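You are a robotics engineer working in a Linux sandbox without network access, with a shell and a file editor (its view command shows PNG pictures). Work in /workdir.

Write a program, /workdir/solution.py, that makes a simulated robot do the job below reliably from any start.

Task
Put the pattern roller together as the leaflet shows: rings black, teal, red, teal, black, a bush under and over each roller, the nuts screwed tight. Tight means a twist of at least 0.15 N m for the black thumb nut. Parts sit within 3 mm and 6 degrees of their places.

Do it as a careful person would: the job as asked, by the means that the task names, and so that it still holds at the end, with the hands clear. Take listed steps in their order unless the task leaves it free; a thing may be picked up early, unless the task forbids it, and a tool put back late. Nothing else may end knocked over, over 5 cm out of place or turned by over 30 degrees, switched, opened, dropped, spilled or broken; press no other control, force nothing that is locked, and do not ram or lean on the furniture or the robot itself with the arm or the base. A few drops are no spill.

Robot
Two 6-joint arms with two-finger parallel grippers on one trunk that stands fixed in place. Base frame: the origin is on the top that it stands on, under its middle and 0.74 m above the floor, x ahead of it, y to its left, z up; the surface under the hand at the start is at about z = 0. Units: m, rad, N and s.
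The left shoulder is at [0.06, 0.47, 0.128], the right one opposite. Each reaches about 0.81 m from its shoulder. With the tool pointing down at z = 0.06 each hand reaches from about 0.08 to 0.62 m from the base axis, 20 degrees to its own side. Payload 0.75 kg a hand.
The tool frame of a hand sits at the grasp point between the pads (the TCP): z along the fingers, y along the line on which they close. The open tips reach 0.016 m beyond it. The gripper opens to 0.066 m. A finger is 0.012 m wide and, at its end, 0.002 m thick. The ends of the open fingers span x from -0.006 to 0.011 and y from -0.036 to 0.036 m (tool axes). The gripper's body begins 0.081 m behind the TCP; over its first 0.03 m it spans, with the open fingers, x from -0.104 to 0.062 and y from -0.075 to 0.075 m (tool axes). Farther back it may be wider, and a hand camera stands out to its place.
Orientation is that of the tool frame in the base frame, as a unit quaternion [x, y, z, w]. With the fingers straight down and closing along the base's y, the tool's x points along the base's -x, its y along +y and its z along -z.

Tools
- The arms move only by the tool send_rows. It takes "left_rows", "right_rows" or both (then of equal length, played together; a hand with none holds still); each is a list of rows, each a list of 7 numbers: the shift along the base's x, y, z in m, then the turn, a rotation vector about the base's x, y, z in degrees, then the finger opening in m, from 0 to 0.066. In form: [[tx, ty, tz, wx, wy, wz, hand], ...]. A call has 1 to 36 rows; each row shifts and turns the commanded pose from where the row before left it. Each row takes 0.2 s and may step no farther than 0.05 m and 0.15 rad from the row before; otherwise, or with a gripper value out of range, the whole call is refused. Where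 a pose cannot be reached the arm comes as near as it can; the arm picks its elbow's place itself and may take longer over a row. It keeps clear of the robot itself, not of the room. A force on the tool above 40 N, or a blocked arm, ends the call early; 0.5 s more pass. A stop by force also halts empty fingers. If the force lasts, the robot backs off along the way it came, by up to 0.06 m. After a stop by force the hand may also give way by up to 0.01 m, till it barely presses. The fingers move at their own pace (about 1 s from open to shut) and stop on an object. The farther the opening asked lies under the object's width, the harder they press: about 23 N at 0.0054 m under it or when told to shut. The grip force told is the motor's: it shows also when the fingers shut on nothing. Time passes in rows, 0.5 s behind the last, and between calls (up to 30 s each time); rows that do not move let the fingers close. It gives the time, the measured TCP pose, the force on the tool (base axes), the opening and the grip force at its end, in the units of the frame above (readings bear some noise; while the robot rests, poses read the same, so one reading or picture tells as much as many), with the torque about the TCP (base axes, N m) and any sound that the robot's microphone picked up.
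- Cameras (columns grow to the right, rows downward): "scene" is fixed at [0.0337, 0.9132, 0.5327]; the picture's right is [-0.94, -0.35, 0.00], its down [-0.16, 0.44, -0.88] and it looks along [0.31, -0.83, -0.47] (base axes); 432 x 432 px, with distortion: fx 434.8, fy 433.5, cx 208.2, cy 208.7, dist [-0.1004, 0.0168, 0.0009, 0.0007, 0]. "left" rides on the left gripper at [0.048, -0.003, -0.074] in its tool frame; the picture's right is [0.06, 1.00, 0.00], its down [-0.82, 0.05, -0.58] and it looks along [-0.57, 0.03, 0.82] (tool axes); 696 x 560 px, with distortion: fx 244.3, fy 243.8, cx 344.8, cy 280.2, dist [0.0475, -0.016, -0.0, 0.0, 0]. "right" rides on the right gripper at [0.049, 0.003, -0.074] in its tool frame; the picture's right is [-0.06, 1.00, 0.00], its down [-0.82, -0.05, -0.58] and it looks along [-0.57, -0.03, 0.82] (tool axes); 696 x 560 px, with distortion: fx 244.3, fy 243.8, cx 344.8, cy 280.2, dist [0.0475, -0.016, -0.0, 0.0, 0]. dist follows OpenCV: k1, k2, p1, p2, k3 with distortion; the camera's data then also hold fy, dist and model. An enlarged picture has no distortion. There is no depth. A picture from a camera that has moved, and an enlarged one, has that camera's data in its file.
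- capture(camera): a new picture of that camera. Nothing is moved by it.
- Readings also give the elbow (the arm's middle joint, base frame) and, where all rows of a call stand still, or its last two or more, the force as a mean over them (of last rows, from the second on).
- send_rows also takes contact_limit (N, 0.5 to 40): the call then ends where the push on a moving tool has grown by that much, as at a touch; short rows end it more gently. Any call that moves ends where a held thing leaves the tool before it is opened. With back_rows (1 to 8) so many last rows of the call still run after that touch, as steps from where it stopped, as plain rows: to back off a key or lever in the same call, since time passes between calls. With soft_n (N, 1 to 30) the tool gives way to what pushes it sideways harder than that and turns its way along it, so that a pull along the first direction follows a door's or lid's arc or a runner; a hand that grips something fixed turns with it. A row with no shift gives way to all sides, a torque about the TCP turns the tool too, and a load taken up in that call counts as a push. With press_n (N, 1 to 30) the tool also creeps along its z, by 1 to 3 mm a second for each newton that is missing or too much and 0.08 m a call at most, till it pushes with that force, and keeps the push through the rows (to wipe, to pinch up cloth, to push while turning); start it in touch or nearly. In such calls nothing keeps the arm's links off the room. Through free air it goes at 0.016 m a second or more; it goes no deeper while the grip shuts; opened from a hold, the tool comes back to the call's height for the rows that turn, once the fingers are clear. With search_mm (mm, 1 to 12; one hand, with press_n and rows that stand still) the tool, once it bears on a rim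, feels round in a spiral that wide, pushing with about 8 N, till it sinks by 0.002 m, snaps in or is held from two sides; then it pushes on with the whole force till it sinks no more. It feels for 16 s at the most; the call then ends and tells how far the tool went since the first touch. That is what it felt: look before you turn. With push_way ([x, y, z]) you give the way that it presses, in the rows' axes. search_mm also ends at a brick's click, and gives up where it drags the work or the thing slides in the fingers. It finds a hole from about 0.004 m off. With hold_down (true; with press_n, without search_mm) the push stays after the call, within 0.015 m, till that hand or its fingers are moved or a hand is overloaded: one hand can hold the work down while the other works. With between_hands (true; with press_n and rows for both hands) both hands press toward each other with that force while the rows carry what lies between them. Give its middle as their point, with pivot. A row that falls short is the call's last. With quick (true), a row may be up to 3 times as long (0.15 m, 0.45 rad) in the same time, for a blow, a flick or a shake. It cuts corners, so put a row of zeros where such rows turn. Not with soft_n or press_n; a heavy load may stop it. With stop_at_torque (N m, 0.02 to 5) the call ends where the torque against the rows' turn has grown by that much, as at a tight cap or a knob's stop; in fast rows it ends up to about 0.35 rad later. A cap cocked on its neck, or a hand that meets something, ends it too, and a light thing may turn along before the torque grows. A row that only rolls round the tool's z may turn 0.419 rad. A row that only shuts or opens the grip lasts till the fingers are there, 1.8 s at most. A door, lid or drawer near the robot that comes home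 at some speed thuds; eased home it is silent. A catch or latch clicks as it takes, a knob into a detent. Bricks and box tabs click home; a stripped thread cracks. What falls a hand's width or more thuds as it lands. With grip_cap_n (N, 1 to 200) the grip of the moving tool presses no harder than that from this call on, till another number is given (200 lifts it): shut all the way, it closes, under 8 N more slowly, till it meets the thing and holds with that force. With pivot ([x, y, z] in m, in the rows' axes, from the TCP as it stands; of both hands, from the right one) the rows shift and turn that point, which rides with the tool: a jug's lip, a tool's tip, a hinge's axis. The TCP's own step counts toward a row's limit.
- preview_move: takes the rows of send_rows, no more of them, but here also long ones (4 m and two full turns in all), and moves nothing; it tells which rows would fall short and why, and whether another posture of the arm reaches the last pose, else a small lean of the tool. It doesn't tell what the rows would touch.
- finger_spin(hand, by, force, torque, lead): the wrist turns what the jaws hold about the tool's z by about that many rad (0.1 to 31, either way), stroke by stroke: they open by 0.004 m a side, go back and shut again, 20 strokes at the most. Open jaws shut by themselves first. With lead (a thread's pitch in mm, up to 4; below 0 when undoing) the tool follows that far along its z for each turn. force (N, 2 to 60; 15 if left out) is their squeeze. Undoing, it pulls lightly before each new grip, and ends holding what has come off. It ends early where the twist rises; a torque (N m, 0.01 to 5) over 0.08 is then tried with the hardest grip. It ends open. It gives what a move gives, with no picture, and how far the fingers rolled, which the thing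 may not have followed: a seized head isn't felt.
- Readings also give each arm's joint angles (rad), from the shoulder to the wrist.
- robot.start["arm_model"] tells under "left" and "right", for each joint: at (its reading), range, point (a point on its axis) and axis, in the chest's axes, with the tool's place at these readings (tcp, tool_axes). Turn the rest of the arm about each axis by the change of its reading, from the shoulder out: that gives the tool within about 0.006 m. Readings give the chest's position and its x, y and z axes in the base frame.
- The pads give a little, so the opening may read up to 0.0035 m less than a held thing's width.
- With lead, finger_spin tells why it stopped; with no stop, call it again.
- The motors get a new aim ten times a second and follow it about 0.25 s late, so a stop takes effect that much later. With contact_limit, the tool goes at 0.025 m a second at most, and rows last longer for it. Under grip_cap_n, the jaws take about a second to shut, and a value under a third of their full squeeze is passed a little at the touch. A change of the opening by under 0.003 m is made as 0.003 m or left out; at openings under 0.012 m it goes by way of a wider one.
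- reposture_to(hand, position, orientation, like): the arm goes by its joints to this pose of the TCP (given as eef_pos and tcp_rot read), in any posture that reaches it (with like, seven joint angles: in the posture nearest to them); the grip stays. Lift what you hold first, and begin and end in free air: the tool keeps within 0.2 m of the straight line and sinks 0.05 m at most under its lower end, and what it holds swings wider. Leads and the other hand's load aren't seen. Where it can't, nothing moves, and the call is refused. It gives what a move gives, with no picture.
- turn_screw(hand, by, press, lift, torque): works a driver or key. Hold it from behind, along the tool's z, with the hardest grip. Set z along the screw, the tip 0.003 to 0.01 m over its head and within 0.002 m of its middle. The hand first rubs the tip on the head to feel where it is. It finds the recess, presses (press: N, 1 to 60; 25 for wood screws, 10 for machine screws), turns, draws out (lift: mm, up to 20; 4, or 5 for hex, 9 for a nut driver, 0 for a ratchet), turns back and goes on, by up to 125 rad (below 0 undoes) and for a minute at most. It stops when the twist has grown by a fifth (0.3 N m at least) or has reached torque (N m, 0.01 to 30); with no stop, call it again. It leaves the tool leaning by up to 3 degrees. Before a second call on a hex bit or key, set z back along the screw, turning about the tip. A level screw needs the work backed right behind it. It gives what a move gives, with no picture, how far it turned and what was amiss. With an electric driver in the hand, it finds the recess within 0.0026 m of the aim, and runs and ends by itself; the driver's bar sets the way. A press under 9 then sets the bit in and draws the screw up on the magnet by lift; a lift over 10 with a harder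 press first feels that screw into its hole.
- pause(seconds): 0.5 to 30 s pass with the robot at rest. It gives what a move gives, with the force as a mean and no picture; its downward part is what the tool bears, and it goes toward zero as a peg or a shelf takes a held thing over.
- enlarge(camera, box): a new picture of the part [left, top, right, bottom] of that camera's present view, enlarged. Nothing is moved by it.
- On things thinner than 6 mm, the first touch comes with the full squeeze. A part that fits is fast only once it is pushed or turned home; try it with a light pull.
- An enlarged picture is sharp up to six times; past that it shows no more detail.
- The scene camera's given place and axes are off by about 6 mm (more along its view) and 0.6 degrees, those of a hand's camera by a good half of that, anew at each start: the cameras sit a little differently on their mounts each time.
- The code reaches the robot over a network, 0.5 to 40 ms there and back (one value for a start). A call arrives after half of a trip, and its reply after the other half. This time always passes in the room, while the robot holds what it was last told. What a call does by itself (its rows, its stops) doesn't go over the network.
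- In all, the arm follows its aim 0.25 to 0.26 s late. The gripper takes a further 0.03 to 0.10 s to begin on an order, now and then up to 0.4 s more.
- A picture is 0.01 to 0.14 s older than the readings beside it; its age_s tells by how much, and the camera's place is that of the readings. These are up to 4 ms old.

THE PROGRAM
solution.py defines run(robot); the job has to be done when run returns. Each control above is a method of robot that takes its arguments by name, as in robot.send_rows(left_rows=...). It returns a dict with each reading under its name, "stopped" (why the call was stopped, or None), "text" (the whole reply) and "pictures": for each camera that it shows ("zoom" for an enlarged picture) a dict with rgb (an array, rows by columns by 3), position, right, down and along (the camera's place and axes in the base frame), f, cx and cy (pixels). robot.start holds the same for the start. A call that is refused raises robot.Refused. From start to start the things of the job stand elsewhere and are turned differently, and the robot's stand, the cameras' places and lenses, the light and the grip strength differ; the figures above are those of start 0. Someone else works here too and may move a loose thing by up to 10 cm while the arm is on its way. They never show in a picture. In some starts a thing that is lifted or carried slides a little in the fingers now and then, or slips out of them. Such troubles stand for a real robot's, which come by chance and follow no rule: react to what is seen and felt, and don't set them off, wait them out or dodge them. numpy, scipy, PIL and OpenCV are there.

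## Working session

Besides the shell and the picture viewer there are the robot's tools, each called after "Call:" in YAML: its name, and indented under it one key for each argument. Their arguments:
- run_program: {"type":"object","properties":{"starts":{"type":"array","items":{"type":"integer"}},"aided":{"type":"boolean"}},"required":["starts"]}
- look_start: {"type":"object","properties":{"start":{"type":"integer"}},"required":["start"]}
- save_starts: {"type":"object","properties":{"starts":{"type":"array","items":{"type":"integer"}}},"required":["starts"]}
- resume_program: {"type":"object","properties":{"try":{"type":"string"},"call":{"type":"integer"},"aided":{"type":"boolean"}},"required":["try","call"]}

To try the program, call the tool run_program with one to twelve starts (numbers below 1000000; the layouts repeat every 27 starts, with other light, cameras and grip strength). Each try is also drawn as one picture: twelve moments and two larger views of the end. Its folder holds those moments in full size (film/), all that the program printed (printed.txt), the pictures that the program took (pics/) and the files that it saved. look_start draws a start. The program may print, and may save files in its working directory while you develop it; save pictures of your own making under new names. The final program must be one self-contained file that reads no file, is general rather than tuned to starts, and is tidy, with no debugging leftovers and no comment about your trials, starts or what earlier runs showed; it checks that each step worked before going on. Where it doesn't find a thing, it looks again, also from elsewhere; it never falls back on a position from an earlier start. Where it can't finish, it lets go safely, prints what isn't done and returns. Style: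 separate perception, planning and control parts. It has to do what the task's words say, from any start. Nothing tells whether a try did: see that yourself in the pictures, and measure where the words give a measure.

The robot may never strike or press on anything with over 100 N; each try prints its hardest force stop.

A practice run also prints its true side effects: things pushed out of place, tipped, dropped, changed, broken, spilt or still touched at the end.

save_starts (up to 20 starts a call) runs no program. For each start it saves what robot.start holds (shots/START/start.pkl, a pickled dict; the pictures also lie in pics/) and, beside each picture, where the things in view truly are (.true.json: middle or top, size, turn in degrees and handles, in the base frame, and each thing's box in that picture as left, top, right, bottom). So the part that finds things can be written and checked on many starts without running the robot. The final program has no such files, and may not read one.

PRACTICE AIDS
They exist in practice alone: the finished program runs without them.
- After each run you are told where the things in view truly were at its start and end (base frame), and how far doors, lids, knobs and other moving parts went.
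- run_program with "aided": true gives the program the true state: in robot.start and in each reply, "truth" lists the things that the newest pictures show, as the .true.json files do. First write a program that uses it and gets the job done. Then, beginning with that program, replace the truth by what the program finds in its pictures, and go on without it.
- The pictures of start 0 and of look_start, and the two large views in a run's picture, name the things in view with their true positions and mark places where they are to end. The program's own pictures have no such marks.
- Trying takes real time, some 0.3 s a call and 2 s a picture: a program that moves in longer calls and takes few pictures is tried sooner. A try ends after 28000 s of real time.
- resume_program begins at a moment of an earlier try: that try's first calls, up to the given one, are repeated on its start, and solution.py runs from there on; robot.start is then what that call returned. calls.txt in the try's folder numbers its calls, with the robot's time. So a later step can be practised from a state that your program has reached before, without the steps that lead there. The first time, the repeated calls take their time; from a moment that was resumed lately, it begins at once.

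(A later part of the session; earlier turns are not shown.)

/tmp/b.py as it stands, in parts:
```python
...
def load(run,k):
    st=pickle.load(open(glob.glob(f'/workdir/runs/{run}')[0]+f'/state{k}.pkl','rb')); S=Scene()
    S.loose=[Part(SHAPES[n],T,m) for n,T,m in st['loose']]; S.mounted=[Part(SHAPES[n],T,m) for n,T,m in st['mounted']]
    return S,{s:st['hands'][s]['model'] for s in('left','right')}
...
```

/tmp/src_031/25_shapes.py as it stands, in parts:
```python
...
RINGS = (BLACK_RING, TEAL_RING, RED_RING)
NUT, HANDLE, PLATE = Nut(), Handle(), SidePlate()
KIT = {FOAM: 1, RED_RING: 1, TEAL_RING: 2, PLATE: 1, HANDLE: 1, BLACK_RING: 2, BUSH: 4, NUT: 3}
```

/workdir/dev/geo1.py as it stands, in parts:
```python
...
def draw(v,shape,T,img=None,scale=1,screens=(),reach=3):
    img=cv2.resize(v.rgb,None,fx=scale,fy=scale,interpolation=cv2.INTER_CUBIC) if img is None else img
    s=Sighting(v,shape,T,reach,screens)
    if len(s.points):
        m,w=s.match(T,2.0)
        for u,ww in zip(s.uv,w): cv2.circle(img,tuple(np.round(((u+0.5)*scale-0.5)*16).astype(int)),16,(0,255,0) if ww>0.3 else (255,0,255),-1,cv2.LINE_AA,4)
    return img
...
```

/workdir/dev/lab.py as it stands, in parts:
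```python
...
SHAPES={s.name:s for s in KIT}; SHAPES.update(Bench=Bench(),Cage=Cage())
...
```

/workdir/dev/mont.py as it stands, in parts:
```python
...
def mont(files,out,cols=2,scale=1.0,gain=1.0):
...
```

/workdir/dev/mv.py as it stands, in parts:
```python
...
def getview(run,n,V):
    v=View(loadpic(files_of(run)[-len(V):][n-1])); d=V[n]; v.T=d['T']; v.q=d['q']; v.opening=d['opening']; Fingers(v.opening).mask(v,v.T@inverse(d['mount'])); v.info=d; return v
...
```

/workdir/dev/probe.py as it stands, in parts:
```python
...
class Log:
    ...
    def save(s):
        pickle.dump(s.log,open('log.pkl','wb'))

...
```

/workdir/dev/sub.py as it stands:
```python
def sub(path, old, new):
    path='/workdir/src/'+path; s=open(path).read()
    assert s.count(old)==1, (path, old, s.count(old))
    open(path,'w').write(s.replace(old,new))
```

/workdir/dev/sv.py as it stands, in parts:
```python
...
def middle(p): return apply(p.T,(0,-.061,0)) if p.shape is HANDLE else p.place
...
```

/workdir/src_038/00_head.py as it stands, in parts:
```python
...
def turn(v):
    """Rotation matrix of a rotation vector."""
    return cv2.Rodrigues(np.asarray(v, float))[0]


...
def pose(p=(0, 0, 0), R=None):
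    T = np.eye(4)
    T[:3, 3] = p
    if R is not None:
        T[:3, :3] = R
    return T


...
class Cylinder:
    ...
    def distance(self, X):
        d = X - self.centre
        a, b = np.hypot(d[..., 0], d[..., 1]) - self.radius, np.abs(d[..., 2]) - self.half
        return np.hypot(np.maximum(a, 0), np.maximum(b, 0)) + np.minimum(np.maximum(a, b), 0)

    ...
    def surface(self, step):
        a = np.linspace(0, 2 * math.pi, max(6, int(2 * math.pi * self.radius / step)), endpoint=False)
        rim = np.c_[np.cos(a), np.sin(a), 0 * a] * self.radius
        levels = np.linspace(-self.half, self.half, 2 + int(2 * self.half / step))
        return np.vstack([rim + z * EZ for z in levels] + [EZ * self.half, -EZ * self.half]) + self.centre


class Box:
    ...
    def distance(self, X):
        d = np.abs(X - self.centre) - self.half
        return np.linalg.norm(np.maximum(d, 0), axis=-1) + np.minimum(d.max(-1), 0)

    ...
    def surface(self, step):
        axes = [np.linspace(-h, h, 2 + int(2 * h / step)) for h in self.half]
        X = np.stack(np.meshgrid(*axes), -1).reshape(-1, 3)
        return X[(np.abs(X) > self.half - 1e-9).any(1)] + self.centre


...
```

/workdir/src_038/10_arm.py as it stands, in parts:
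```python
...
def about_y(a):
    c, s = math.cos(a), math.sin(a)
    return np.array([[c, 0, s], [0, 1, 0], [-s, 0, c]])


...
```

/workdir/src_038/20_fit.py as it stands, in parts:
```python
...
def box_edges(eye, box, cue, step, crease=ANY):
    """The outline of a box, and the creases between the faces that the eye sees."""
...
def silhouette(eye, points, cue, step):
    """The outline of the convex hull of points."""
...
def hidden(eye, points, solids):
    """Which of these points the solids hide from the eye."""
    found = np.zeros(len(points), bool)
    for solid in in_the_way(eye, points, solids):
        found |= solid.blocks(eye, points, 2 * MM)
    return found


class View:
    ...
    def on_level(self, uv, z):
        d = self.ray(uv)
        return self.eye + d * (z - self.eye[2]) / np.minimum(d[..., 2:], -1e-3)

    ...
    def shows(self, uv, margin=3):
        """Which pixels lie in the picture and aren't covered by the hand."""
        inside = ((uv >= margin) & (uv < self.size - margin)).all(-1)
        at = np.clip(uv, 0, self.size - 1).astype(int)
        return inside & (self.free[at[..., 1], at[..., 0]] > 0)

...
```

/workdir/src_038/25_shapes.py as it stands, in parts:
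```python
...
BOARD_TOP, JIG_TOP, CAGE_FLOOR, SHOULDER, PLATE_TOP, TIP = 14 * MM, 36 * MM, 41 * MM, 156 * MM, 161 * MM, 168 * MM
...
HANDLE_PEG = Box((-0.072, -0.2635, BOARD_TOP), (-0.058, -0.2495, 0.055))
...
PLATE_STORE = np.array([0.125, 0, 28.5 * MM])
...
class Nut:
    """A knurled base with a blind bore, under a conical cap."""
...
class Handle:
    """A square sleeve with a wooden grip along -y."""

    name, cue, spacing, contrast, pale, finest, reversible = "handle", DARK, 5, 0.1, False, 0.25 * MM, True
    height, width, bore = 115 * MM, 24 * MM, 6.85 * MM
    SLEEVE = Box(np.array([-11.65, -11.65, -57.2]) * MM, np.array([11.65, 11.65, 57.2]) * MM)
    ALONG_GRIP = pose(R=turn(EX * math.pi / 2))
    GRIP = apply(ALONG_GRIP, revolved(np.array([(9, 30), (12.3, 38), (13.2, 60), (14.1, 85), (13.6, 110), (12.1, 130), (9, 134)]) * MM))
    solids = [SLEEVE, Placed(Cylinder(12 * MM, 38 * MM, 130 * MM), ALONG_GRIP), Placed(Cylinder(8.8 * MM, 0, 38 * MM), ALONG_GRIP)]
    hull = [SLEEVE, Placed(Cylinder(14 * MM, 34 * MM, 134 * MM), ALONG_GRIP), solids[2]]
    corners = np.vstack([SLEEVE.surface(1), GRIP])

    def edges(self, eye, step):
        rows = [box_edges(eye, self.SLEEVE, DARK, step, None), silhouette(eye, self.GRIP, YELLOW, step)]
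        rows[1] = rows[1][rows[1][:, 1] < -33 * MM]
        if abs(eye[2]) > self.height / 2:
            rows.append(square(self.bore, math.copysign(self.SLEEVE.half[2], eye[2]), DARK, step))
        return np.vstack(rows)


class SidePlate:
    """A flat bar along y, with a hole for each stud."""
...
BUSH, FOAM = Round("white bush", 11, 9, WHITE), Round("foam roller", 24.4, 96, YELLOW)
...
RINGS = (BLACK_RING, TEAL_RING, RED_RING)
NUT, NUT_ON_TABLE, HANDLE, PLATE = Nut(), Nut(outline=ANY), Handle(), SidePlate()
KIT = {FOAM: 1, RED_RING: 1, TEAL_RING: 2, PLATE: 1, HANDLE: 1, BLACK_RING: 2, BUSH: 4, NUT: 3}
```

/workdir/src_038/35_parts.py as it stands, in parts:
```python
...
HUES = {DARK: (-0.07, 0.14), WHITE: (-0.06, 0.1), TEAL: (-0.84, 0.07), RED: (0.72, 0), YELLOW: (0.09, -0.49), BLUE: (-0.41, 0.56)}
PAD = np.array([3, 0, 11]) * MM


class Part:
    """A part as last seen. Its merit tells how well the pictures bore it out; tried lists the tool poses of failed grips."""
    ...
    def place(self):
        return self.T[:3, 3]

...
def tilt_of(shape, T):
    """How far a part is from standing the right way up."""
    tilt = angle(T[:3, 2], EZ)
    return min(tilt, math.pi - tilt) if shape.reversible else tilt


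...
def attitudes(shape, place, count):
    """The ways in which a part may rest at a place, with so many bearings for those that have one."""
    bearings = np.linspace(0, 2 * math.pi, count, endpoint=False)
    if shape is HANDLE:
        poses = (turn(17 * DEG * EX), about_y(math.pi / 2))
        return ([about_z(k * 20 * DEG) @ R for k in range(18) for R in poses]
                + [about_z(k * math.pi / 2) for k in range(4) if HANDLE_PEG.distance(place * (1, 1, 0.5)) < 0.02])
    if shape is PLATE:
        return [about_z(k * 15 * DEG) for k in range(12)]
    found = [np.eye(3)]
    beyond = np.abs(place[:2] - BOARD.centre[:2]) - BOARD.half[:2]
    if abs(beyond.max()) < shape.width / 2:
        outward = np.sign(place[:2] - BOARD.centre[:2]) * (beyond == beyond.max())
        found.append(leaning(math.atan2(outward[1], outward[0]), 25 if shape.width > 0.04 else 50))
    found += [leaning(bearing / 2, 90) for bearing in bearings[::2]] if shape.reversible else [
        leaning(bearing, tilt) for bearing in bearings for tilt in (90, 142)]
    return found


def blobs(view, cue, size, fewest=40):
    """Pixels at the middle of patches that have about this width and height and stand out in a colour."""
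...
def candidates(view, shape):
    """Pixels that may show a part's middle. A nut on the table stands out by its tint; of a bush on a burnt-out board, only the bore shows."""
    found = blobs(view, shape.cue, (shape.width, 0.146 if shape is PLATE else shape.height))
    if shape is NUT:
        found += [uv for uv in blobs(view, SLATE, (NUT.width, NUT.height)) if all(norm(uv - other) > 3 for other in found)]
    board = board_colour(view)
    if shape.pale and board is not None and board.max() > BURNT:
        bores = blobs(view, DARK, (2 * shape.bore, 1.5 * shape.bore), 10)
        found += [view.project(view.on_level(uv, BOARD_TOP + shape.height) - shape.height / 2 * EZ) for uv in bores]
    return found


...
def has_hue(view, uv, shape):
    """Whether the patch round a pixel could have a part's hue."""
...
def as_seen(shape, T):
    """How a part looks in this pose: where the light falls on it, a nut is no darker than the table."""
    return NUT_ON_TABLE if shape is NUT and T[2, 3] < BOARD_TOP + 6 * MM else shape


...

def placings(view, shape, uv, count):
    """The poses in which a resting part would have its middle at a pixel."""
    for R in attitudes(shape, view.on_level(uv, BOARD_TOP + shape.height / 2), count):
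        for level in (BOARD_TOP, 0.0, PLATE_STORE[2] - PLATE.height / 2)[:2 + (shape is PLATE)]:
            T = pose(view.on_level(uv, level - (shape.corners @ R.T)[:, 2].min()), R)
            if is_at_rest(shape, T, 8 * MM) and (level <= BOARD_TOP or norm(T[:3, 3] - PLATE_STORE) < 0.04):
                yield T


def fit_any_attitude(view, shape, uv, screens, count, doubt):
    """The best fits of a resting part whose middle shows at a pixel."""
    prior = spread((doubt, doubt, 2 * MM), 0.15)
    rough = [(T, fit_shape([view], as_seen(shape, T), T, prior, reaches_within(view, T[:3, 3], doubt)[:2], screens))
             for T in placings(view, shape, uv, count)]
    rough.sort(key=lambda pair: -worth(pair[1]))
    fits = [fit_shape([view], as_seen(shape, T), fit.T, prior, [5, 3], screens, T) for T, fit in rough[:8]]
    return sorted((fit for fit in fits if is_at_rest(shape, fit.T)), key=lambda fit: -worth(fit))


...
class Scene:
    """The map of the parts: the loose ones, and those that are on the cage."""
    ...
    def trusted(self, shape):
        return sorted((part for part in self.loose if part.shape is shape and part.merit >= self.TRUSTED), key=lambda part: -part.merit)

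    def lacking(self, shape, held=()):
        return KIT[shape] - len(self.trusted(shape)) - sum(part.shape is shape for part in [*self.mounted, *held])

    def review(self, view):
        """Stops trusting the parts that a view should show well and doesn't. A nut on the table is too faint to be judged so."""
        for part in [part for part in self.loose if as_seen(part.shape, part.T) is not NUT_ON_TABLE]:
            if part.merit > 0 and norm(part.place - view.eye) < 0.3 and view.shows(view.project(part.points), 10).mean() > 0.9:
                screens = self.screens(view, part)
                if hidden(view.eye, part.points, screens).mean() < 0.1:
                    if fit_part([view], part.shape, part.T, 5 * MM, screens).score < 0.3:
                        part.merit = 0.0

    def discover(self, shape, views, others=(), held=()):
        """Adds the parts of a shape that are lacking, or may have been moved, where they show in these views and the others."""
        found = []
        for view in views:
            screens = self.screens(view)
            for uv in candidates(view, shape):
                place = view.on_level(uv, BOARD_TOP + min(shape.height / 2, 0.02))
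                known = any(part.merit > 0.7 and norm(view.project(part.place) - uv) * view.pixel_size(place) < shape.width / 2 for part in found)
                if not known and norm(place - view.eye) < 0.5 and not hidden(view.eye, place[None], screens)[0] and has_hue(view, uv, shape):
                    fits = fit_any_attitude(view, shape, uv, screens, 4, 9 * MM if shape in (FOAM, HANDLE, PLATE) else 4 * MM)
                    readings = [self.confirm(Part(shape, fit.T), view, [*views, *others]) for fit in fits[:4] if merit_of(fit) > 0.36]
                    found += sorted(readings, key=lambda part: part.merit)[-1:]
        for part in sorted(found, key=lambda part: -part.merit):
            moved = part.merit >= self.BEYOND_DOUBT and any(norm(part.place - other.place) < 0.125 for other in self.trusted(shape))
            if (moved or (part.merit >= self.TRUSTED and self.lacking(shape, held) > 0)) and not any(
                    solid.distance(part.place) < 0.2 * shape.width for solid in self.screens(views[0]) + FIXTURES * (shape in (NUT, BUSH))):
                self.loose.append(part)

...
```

View /workdir/pics/m.png

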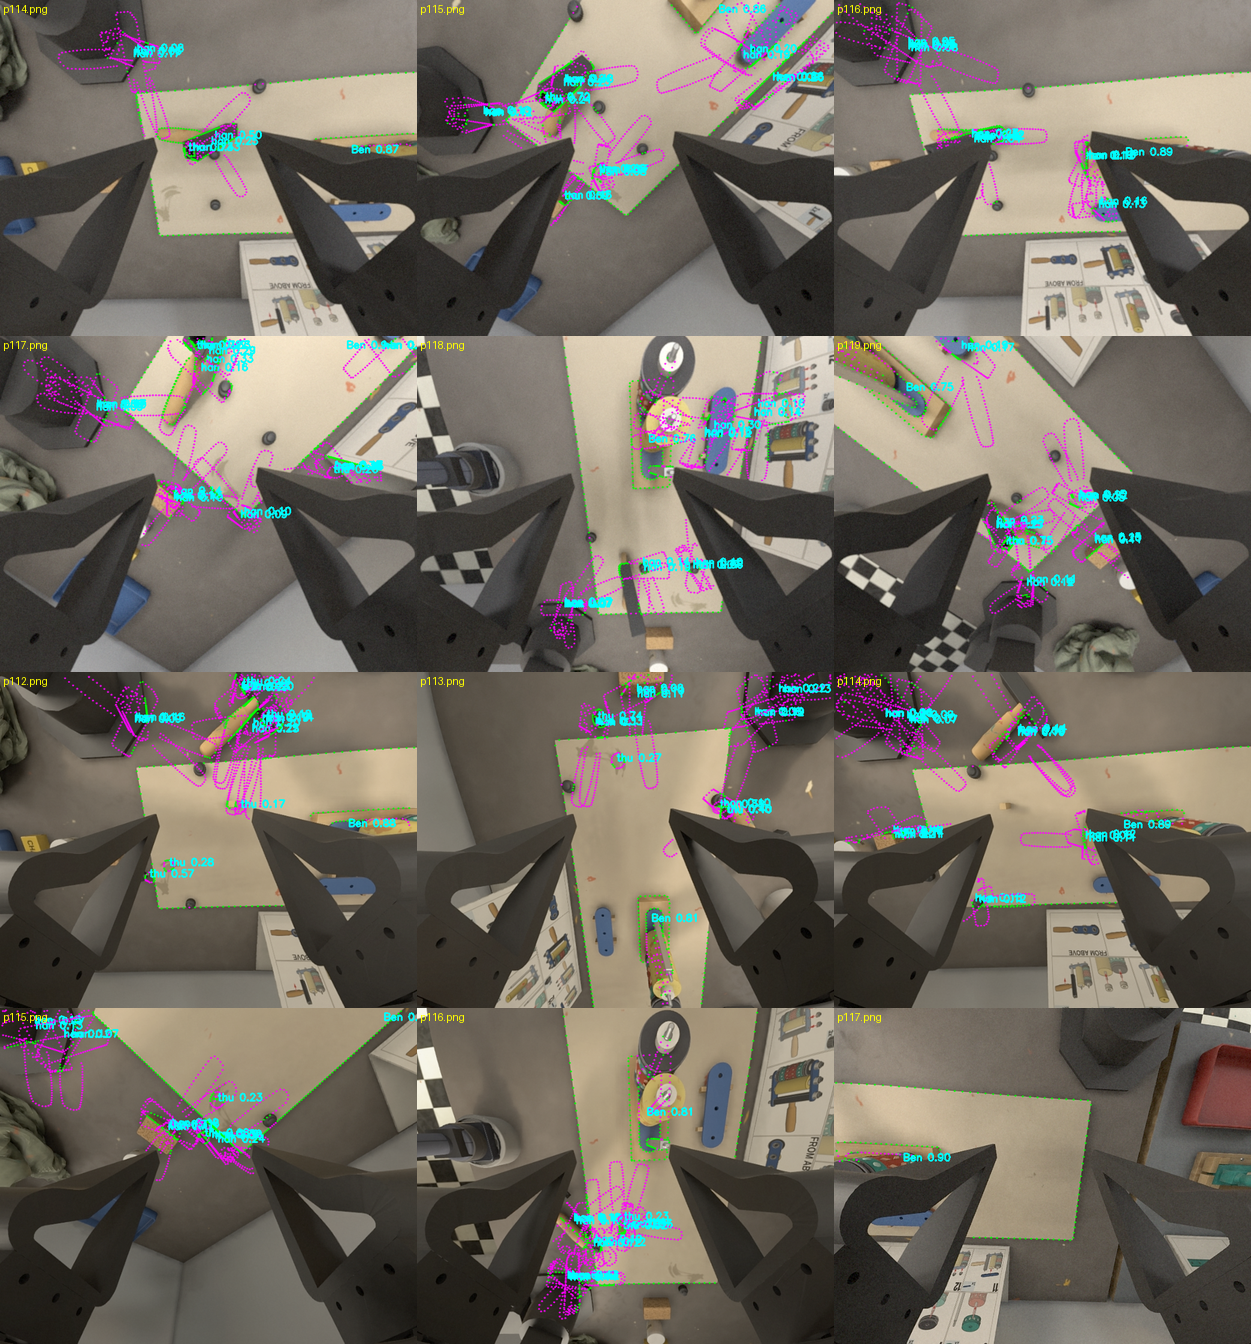

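```bash
cd /workdir && python - <<'E'
import sys; sys.path.insert(0,'dev')
from sub import sub
sub('25_shapes.py','''    corners = np.vstack([SLEEVE.surface(1), GRIP])

    def edges(self, eye, step):
        rows = [box_edges(eye, self.SLEEVE, DARK, step, None), silhouette(eye, self.GRIP, YELLOW, step)]
''','''    corners = np.vstack([SLEEVE.surface(1), GRIP])
    GRIP_MIDDLE, GRIP_SIZE = -80 * MM * EY, (27 * MM, 105 * MM)

    def __init__(self, outline=DARK):
        self.outline = outline

    def edges(self, eye, step):
        rows = [box_edges(eye, self.SLEEVE, self.outline, step, None), silhouette(eye, self.GRIP, YELLOW, step)]
''')
sub('25_shapes.py','''NUT, NUT_ON_TABLE, HANDLE, PLATE = Nut(), Nut(outline=ANY), Handle(), SidePlate()
''','''NUT, HANDLE, PLATE = Nut(), Handle(), SidePlate()
ON_TABLE = {NUT: Nut(outline=ANY), HANDLE: Handle(outline=ANY)}
''')
sub('35_parts.py','''    """How a part looks in this pose: where the light falls on it, a nut is no darker than the table."""
    return NUT_ON_TABLE if shape is NUT and T[2, 3] < BOARD_TOP + 6 * MM else shape
''','''    """How a part looks in this pose: where the light falls on it, a black one is no darker than the table."""
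    return ON_TABLE.get(shape, shape) if T[2, 3] < BOARD_TOP + 6 * MM else shape
''')
sub('35_parts.py','''A nut on the table is too faint to be judged so."""
        for part in [part for part in self.loose if as_seen(part.shape, part.T) is not NUT_ON_TABLE]:''','''Black ones on the table are too faint for that."""
        for part in [part for part in self.loose if as_seen(part.shape, part.T) is part.shape]:''')
sub('35_parts.py','''        poses = (turn(17 * DEG * EX), about_y(math.pi / 2))
''','''        tilts = (17, 35, 52) if HANDLE_PEG.distance(place * (1, 1, 0.5)) < 0.1 else (17,)
        poses = [turn(tilt * DEG * EX) for tilt in tilts] + [about_y(math.pi / 2)]
''')
sub('35_parts.py','''    """Pixels that may show a part's middle. A nut on the table stands out by its tint; of a bush on a burnt-out board, only the bore shows."""
''','''    """Pixels that may show a part's middle. A nut on the table stands out by its tint; of a bush on a burnt-out board, only the bore shows."""
''')
sub('35_parts.py','''def placings(view, shape, uv, count):
    """The poses in which a resting part would have its middle at a pixel."""
    for R in attitudes(shape, view.on_level(uv, BOARD_TOP + shape.height / 2), count):
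        for level in (BOARD_TOP, 0.0, PLATE_STORE[2] - PLATE.height / 2)[:2 + (shape is PLATE)]:
            T = pose(view.on_level(uv, level - (shape.corners @ R.T)[:, 2].min()), R)
''','''def placings(view, shape, uv, count, point):
    """The poses in which a resting part would have this point of it at a pixel."""
    for R in attitudes(shape, view.on_level(uv, BOARD_TOP + shape.height / 2), count):
        for level in (BOARD_TOP, 0.0, PLATE_STORE[2] - PLATE.height / 2)[:2 + (shape is PLATE)]:
            T = pose(view.on_level(uv, level - ((shape.corners - point) @ R.T)[:, 2].min()) - R @ point, R)
''')
sub('35_parts.py','''def fit_any_attitude(view, shape, uv, screens, count, doubt):
    """The best fits of a resting part whose middle shows at a pixel."""
''','''def fit_any_attitude(view, shape, uv, screens, count, doubt, point=MIDDLE):
    """The best fits of a resting part of which a point shows at a pixel."""
''')
sub('35_parts.py','''             for T in placings(view, shape, uv, count)]''','''             for T in placings(view, shape, uv, count, point)]''')
sub('35_parts.py','''PAD = np.array([3, 0, 11]) * MM
''','''PAD, MIDDLE = np.array([3, 0, 11]) * MM, np.zeros(3)
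''')
sub('35_parts.py','''            for uv in candidates(view, shape):
''','''            leads = [(uv, MIDDLE) for uv in candidates(view, shape) if has_hue(view, uv, shape)]
            if shape is HANDLE and len(views) == 1 and self.lacking(shape, held) > 0:
                leads += [(uv, HANDLE.GRIP_MIDDLE) for uv in blobs(view, YELLOW, HANDLE.GRIP_SIZE)]
            for uv, point in leads:
''')
sub('35_parts.py',''' and not hidden(view.eye, place[None], screens)[0] and has_hue(view, uv, shape):
                    fits = fit_any_attitude(view, shape, uv, screens, 4, 9 * MM if shape in (FOAM, HANDLE, PLATE) else 4 * MM)''',''' and not hidden(view.eye, place[None], screens)[0]:
                    fits = fit_any_attitude(view, shape, uv, screens, 4, 9 * MM if shape in (FOAM, HANDLE, PLATE) else 4 * MM, point)''')
E
grep -n "NUT_ON_TABLE" src/*.py; cat > dev/t_handle.py <<'E'
import sys; sys.path.insert(0,'/workdir/dev')
from mv import *
run=sorted(glob.glob(f'/workdir/runs/{sys.argv[1]}*'))[0]; V,F=pickle.load(open(run+'/views.pkl','rb')); st=pickle.load(open(run+'/state_end.pkl','rb')); prev=[]; fs=[]
for n in map(int,sys.argv[2].split(',')):
    S=Scene(); S.mounted=[Part(SHAPES[a],T,m) for a,T,m in st['mounted']]; S.loose=[Part(SHAPES[a],T,m) for a,T,m in st['loose'] if m>.6]
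    v=getview(run,n,V); v.screens=[]; t0=time.time(); S.discover(HANDLE,[v],prev); prev.append(v)
    print(n,len(blobs(v,YELLOW,HANDLE.GRIP_SIZE)),[(np.round(p.place/MM),round(p.merit,2),round(tilt_of(HANDLE,p.T)/DEG)) for p in S.trusted(HANDLE)],'%.1fs'%(time.time()-t0))
    img=(255*(v.rgb/255)**.7).astype(np.uint8)
    for uv in blobs(v,YELLOW,HANDLE.GRIP_SIZE): cv2.circle(img,tuple(map(int,uv)),4,(255,0,0),-1)
    for p in S.trusted(HANDLE): img=draw(v,as_seen(HANDLE,p.T),p.T,img)
    fs.append(f'/tmp/o/h{n}.png'); Image.fromarray(img).save(fs[-1])
mont(fs,'/workdir/pics/m%s.png'%sys.argv[3],3,.7)
E
python dev/t_handle.py 040_start42 114,115,116,117,118,119 1 & python dev/t_handle.py 040_start46 112,113,114,115,116,117 2; wait
```

```text
112 4 [] 1.5s
113 6 [] 2.1s
114 7 [] 2.0s
115 1 [] 1.7s
116 8 [(array([-241., -199.,   12.]), np.float64(0.59), 90)] 1.8s
117 4 [] 0.3s
114 3 [(array([ -53., -293.,   93.]), np.float64(0.73), 37)] 1.9s
115 6 [(array([ -54., -292.,   97.]), np.float64(0.76), 37)] 3.1s
116 6 [] 2.2s
117 3 [(array([ -54., -292.,   97.]), np.float64(0.65), 37)] 2.5s
118 6 [] 1.1s
119 5 [(array([ -54., -292.,   97.]), np.float64(0.66), 37)] 2.3s
```

```bash
cd /workdir; ls; wc -l src/*; ls dev
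```

```text
data
dev
final.py
pics
runs
shots
sol_038.py
solution.py
src
src_038
start0
   182 src/00_head.py
   155 src/10_arm.py
   256 src/20_fit.py
   265 src/25_shapes.py
    88 src/30_sight.py
   309 src/35_parts.py
   219 src/40_plan.py
   235 src/45_grasp.py
   208 src/50_control.py
   642 src/60_job.py
  2559 total
__pycache__
body.py
build.py
cagefit.py
calls.py
dims.py
drop_stub.py
drops.py
geo1.py
geo2.py
geo3.py
geo4.py
geo5.py
held.py
kin.py
lab.py
lagfit.py
main_stub.py
mont.py
mv.py
nut_stub.py
nuteval.py
nuteval2.py
nuteval3.py
nutset.py
nutstat.py
offline.py
offsetfit.py
plate_stub.py
poses.pkl
probe.py
quick.pkl
quick.py
rawcrop.py
refit.py
replay.py
settlestat.py
slides.py
stat.py
studzoom.py
sub.py
sum.py
surplus.py
sv.py
t133.py
t158.py
t158b.py
t196.py
t_handle.py
t_plate.py
t_plate2.py
truth.py
zoomfit.py
```

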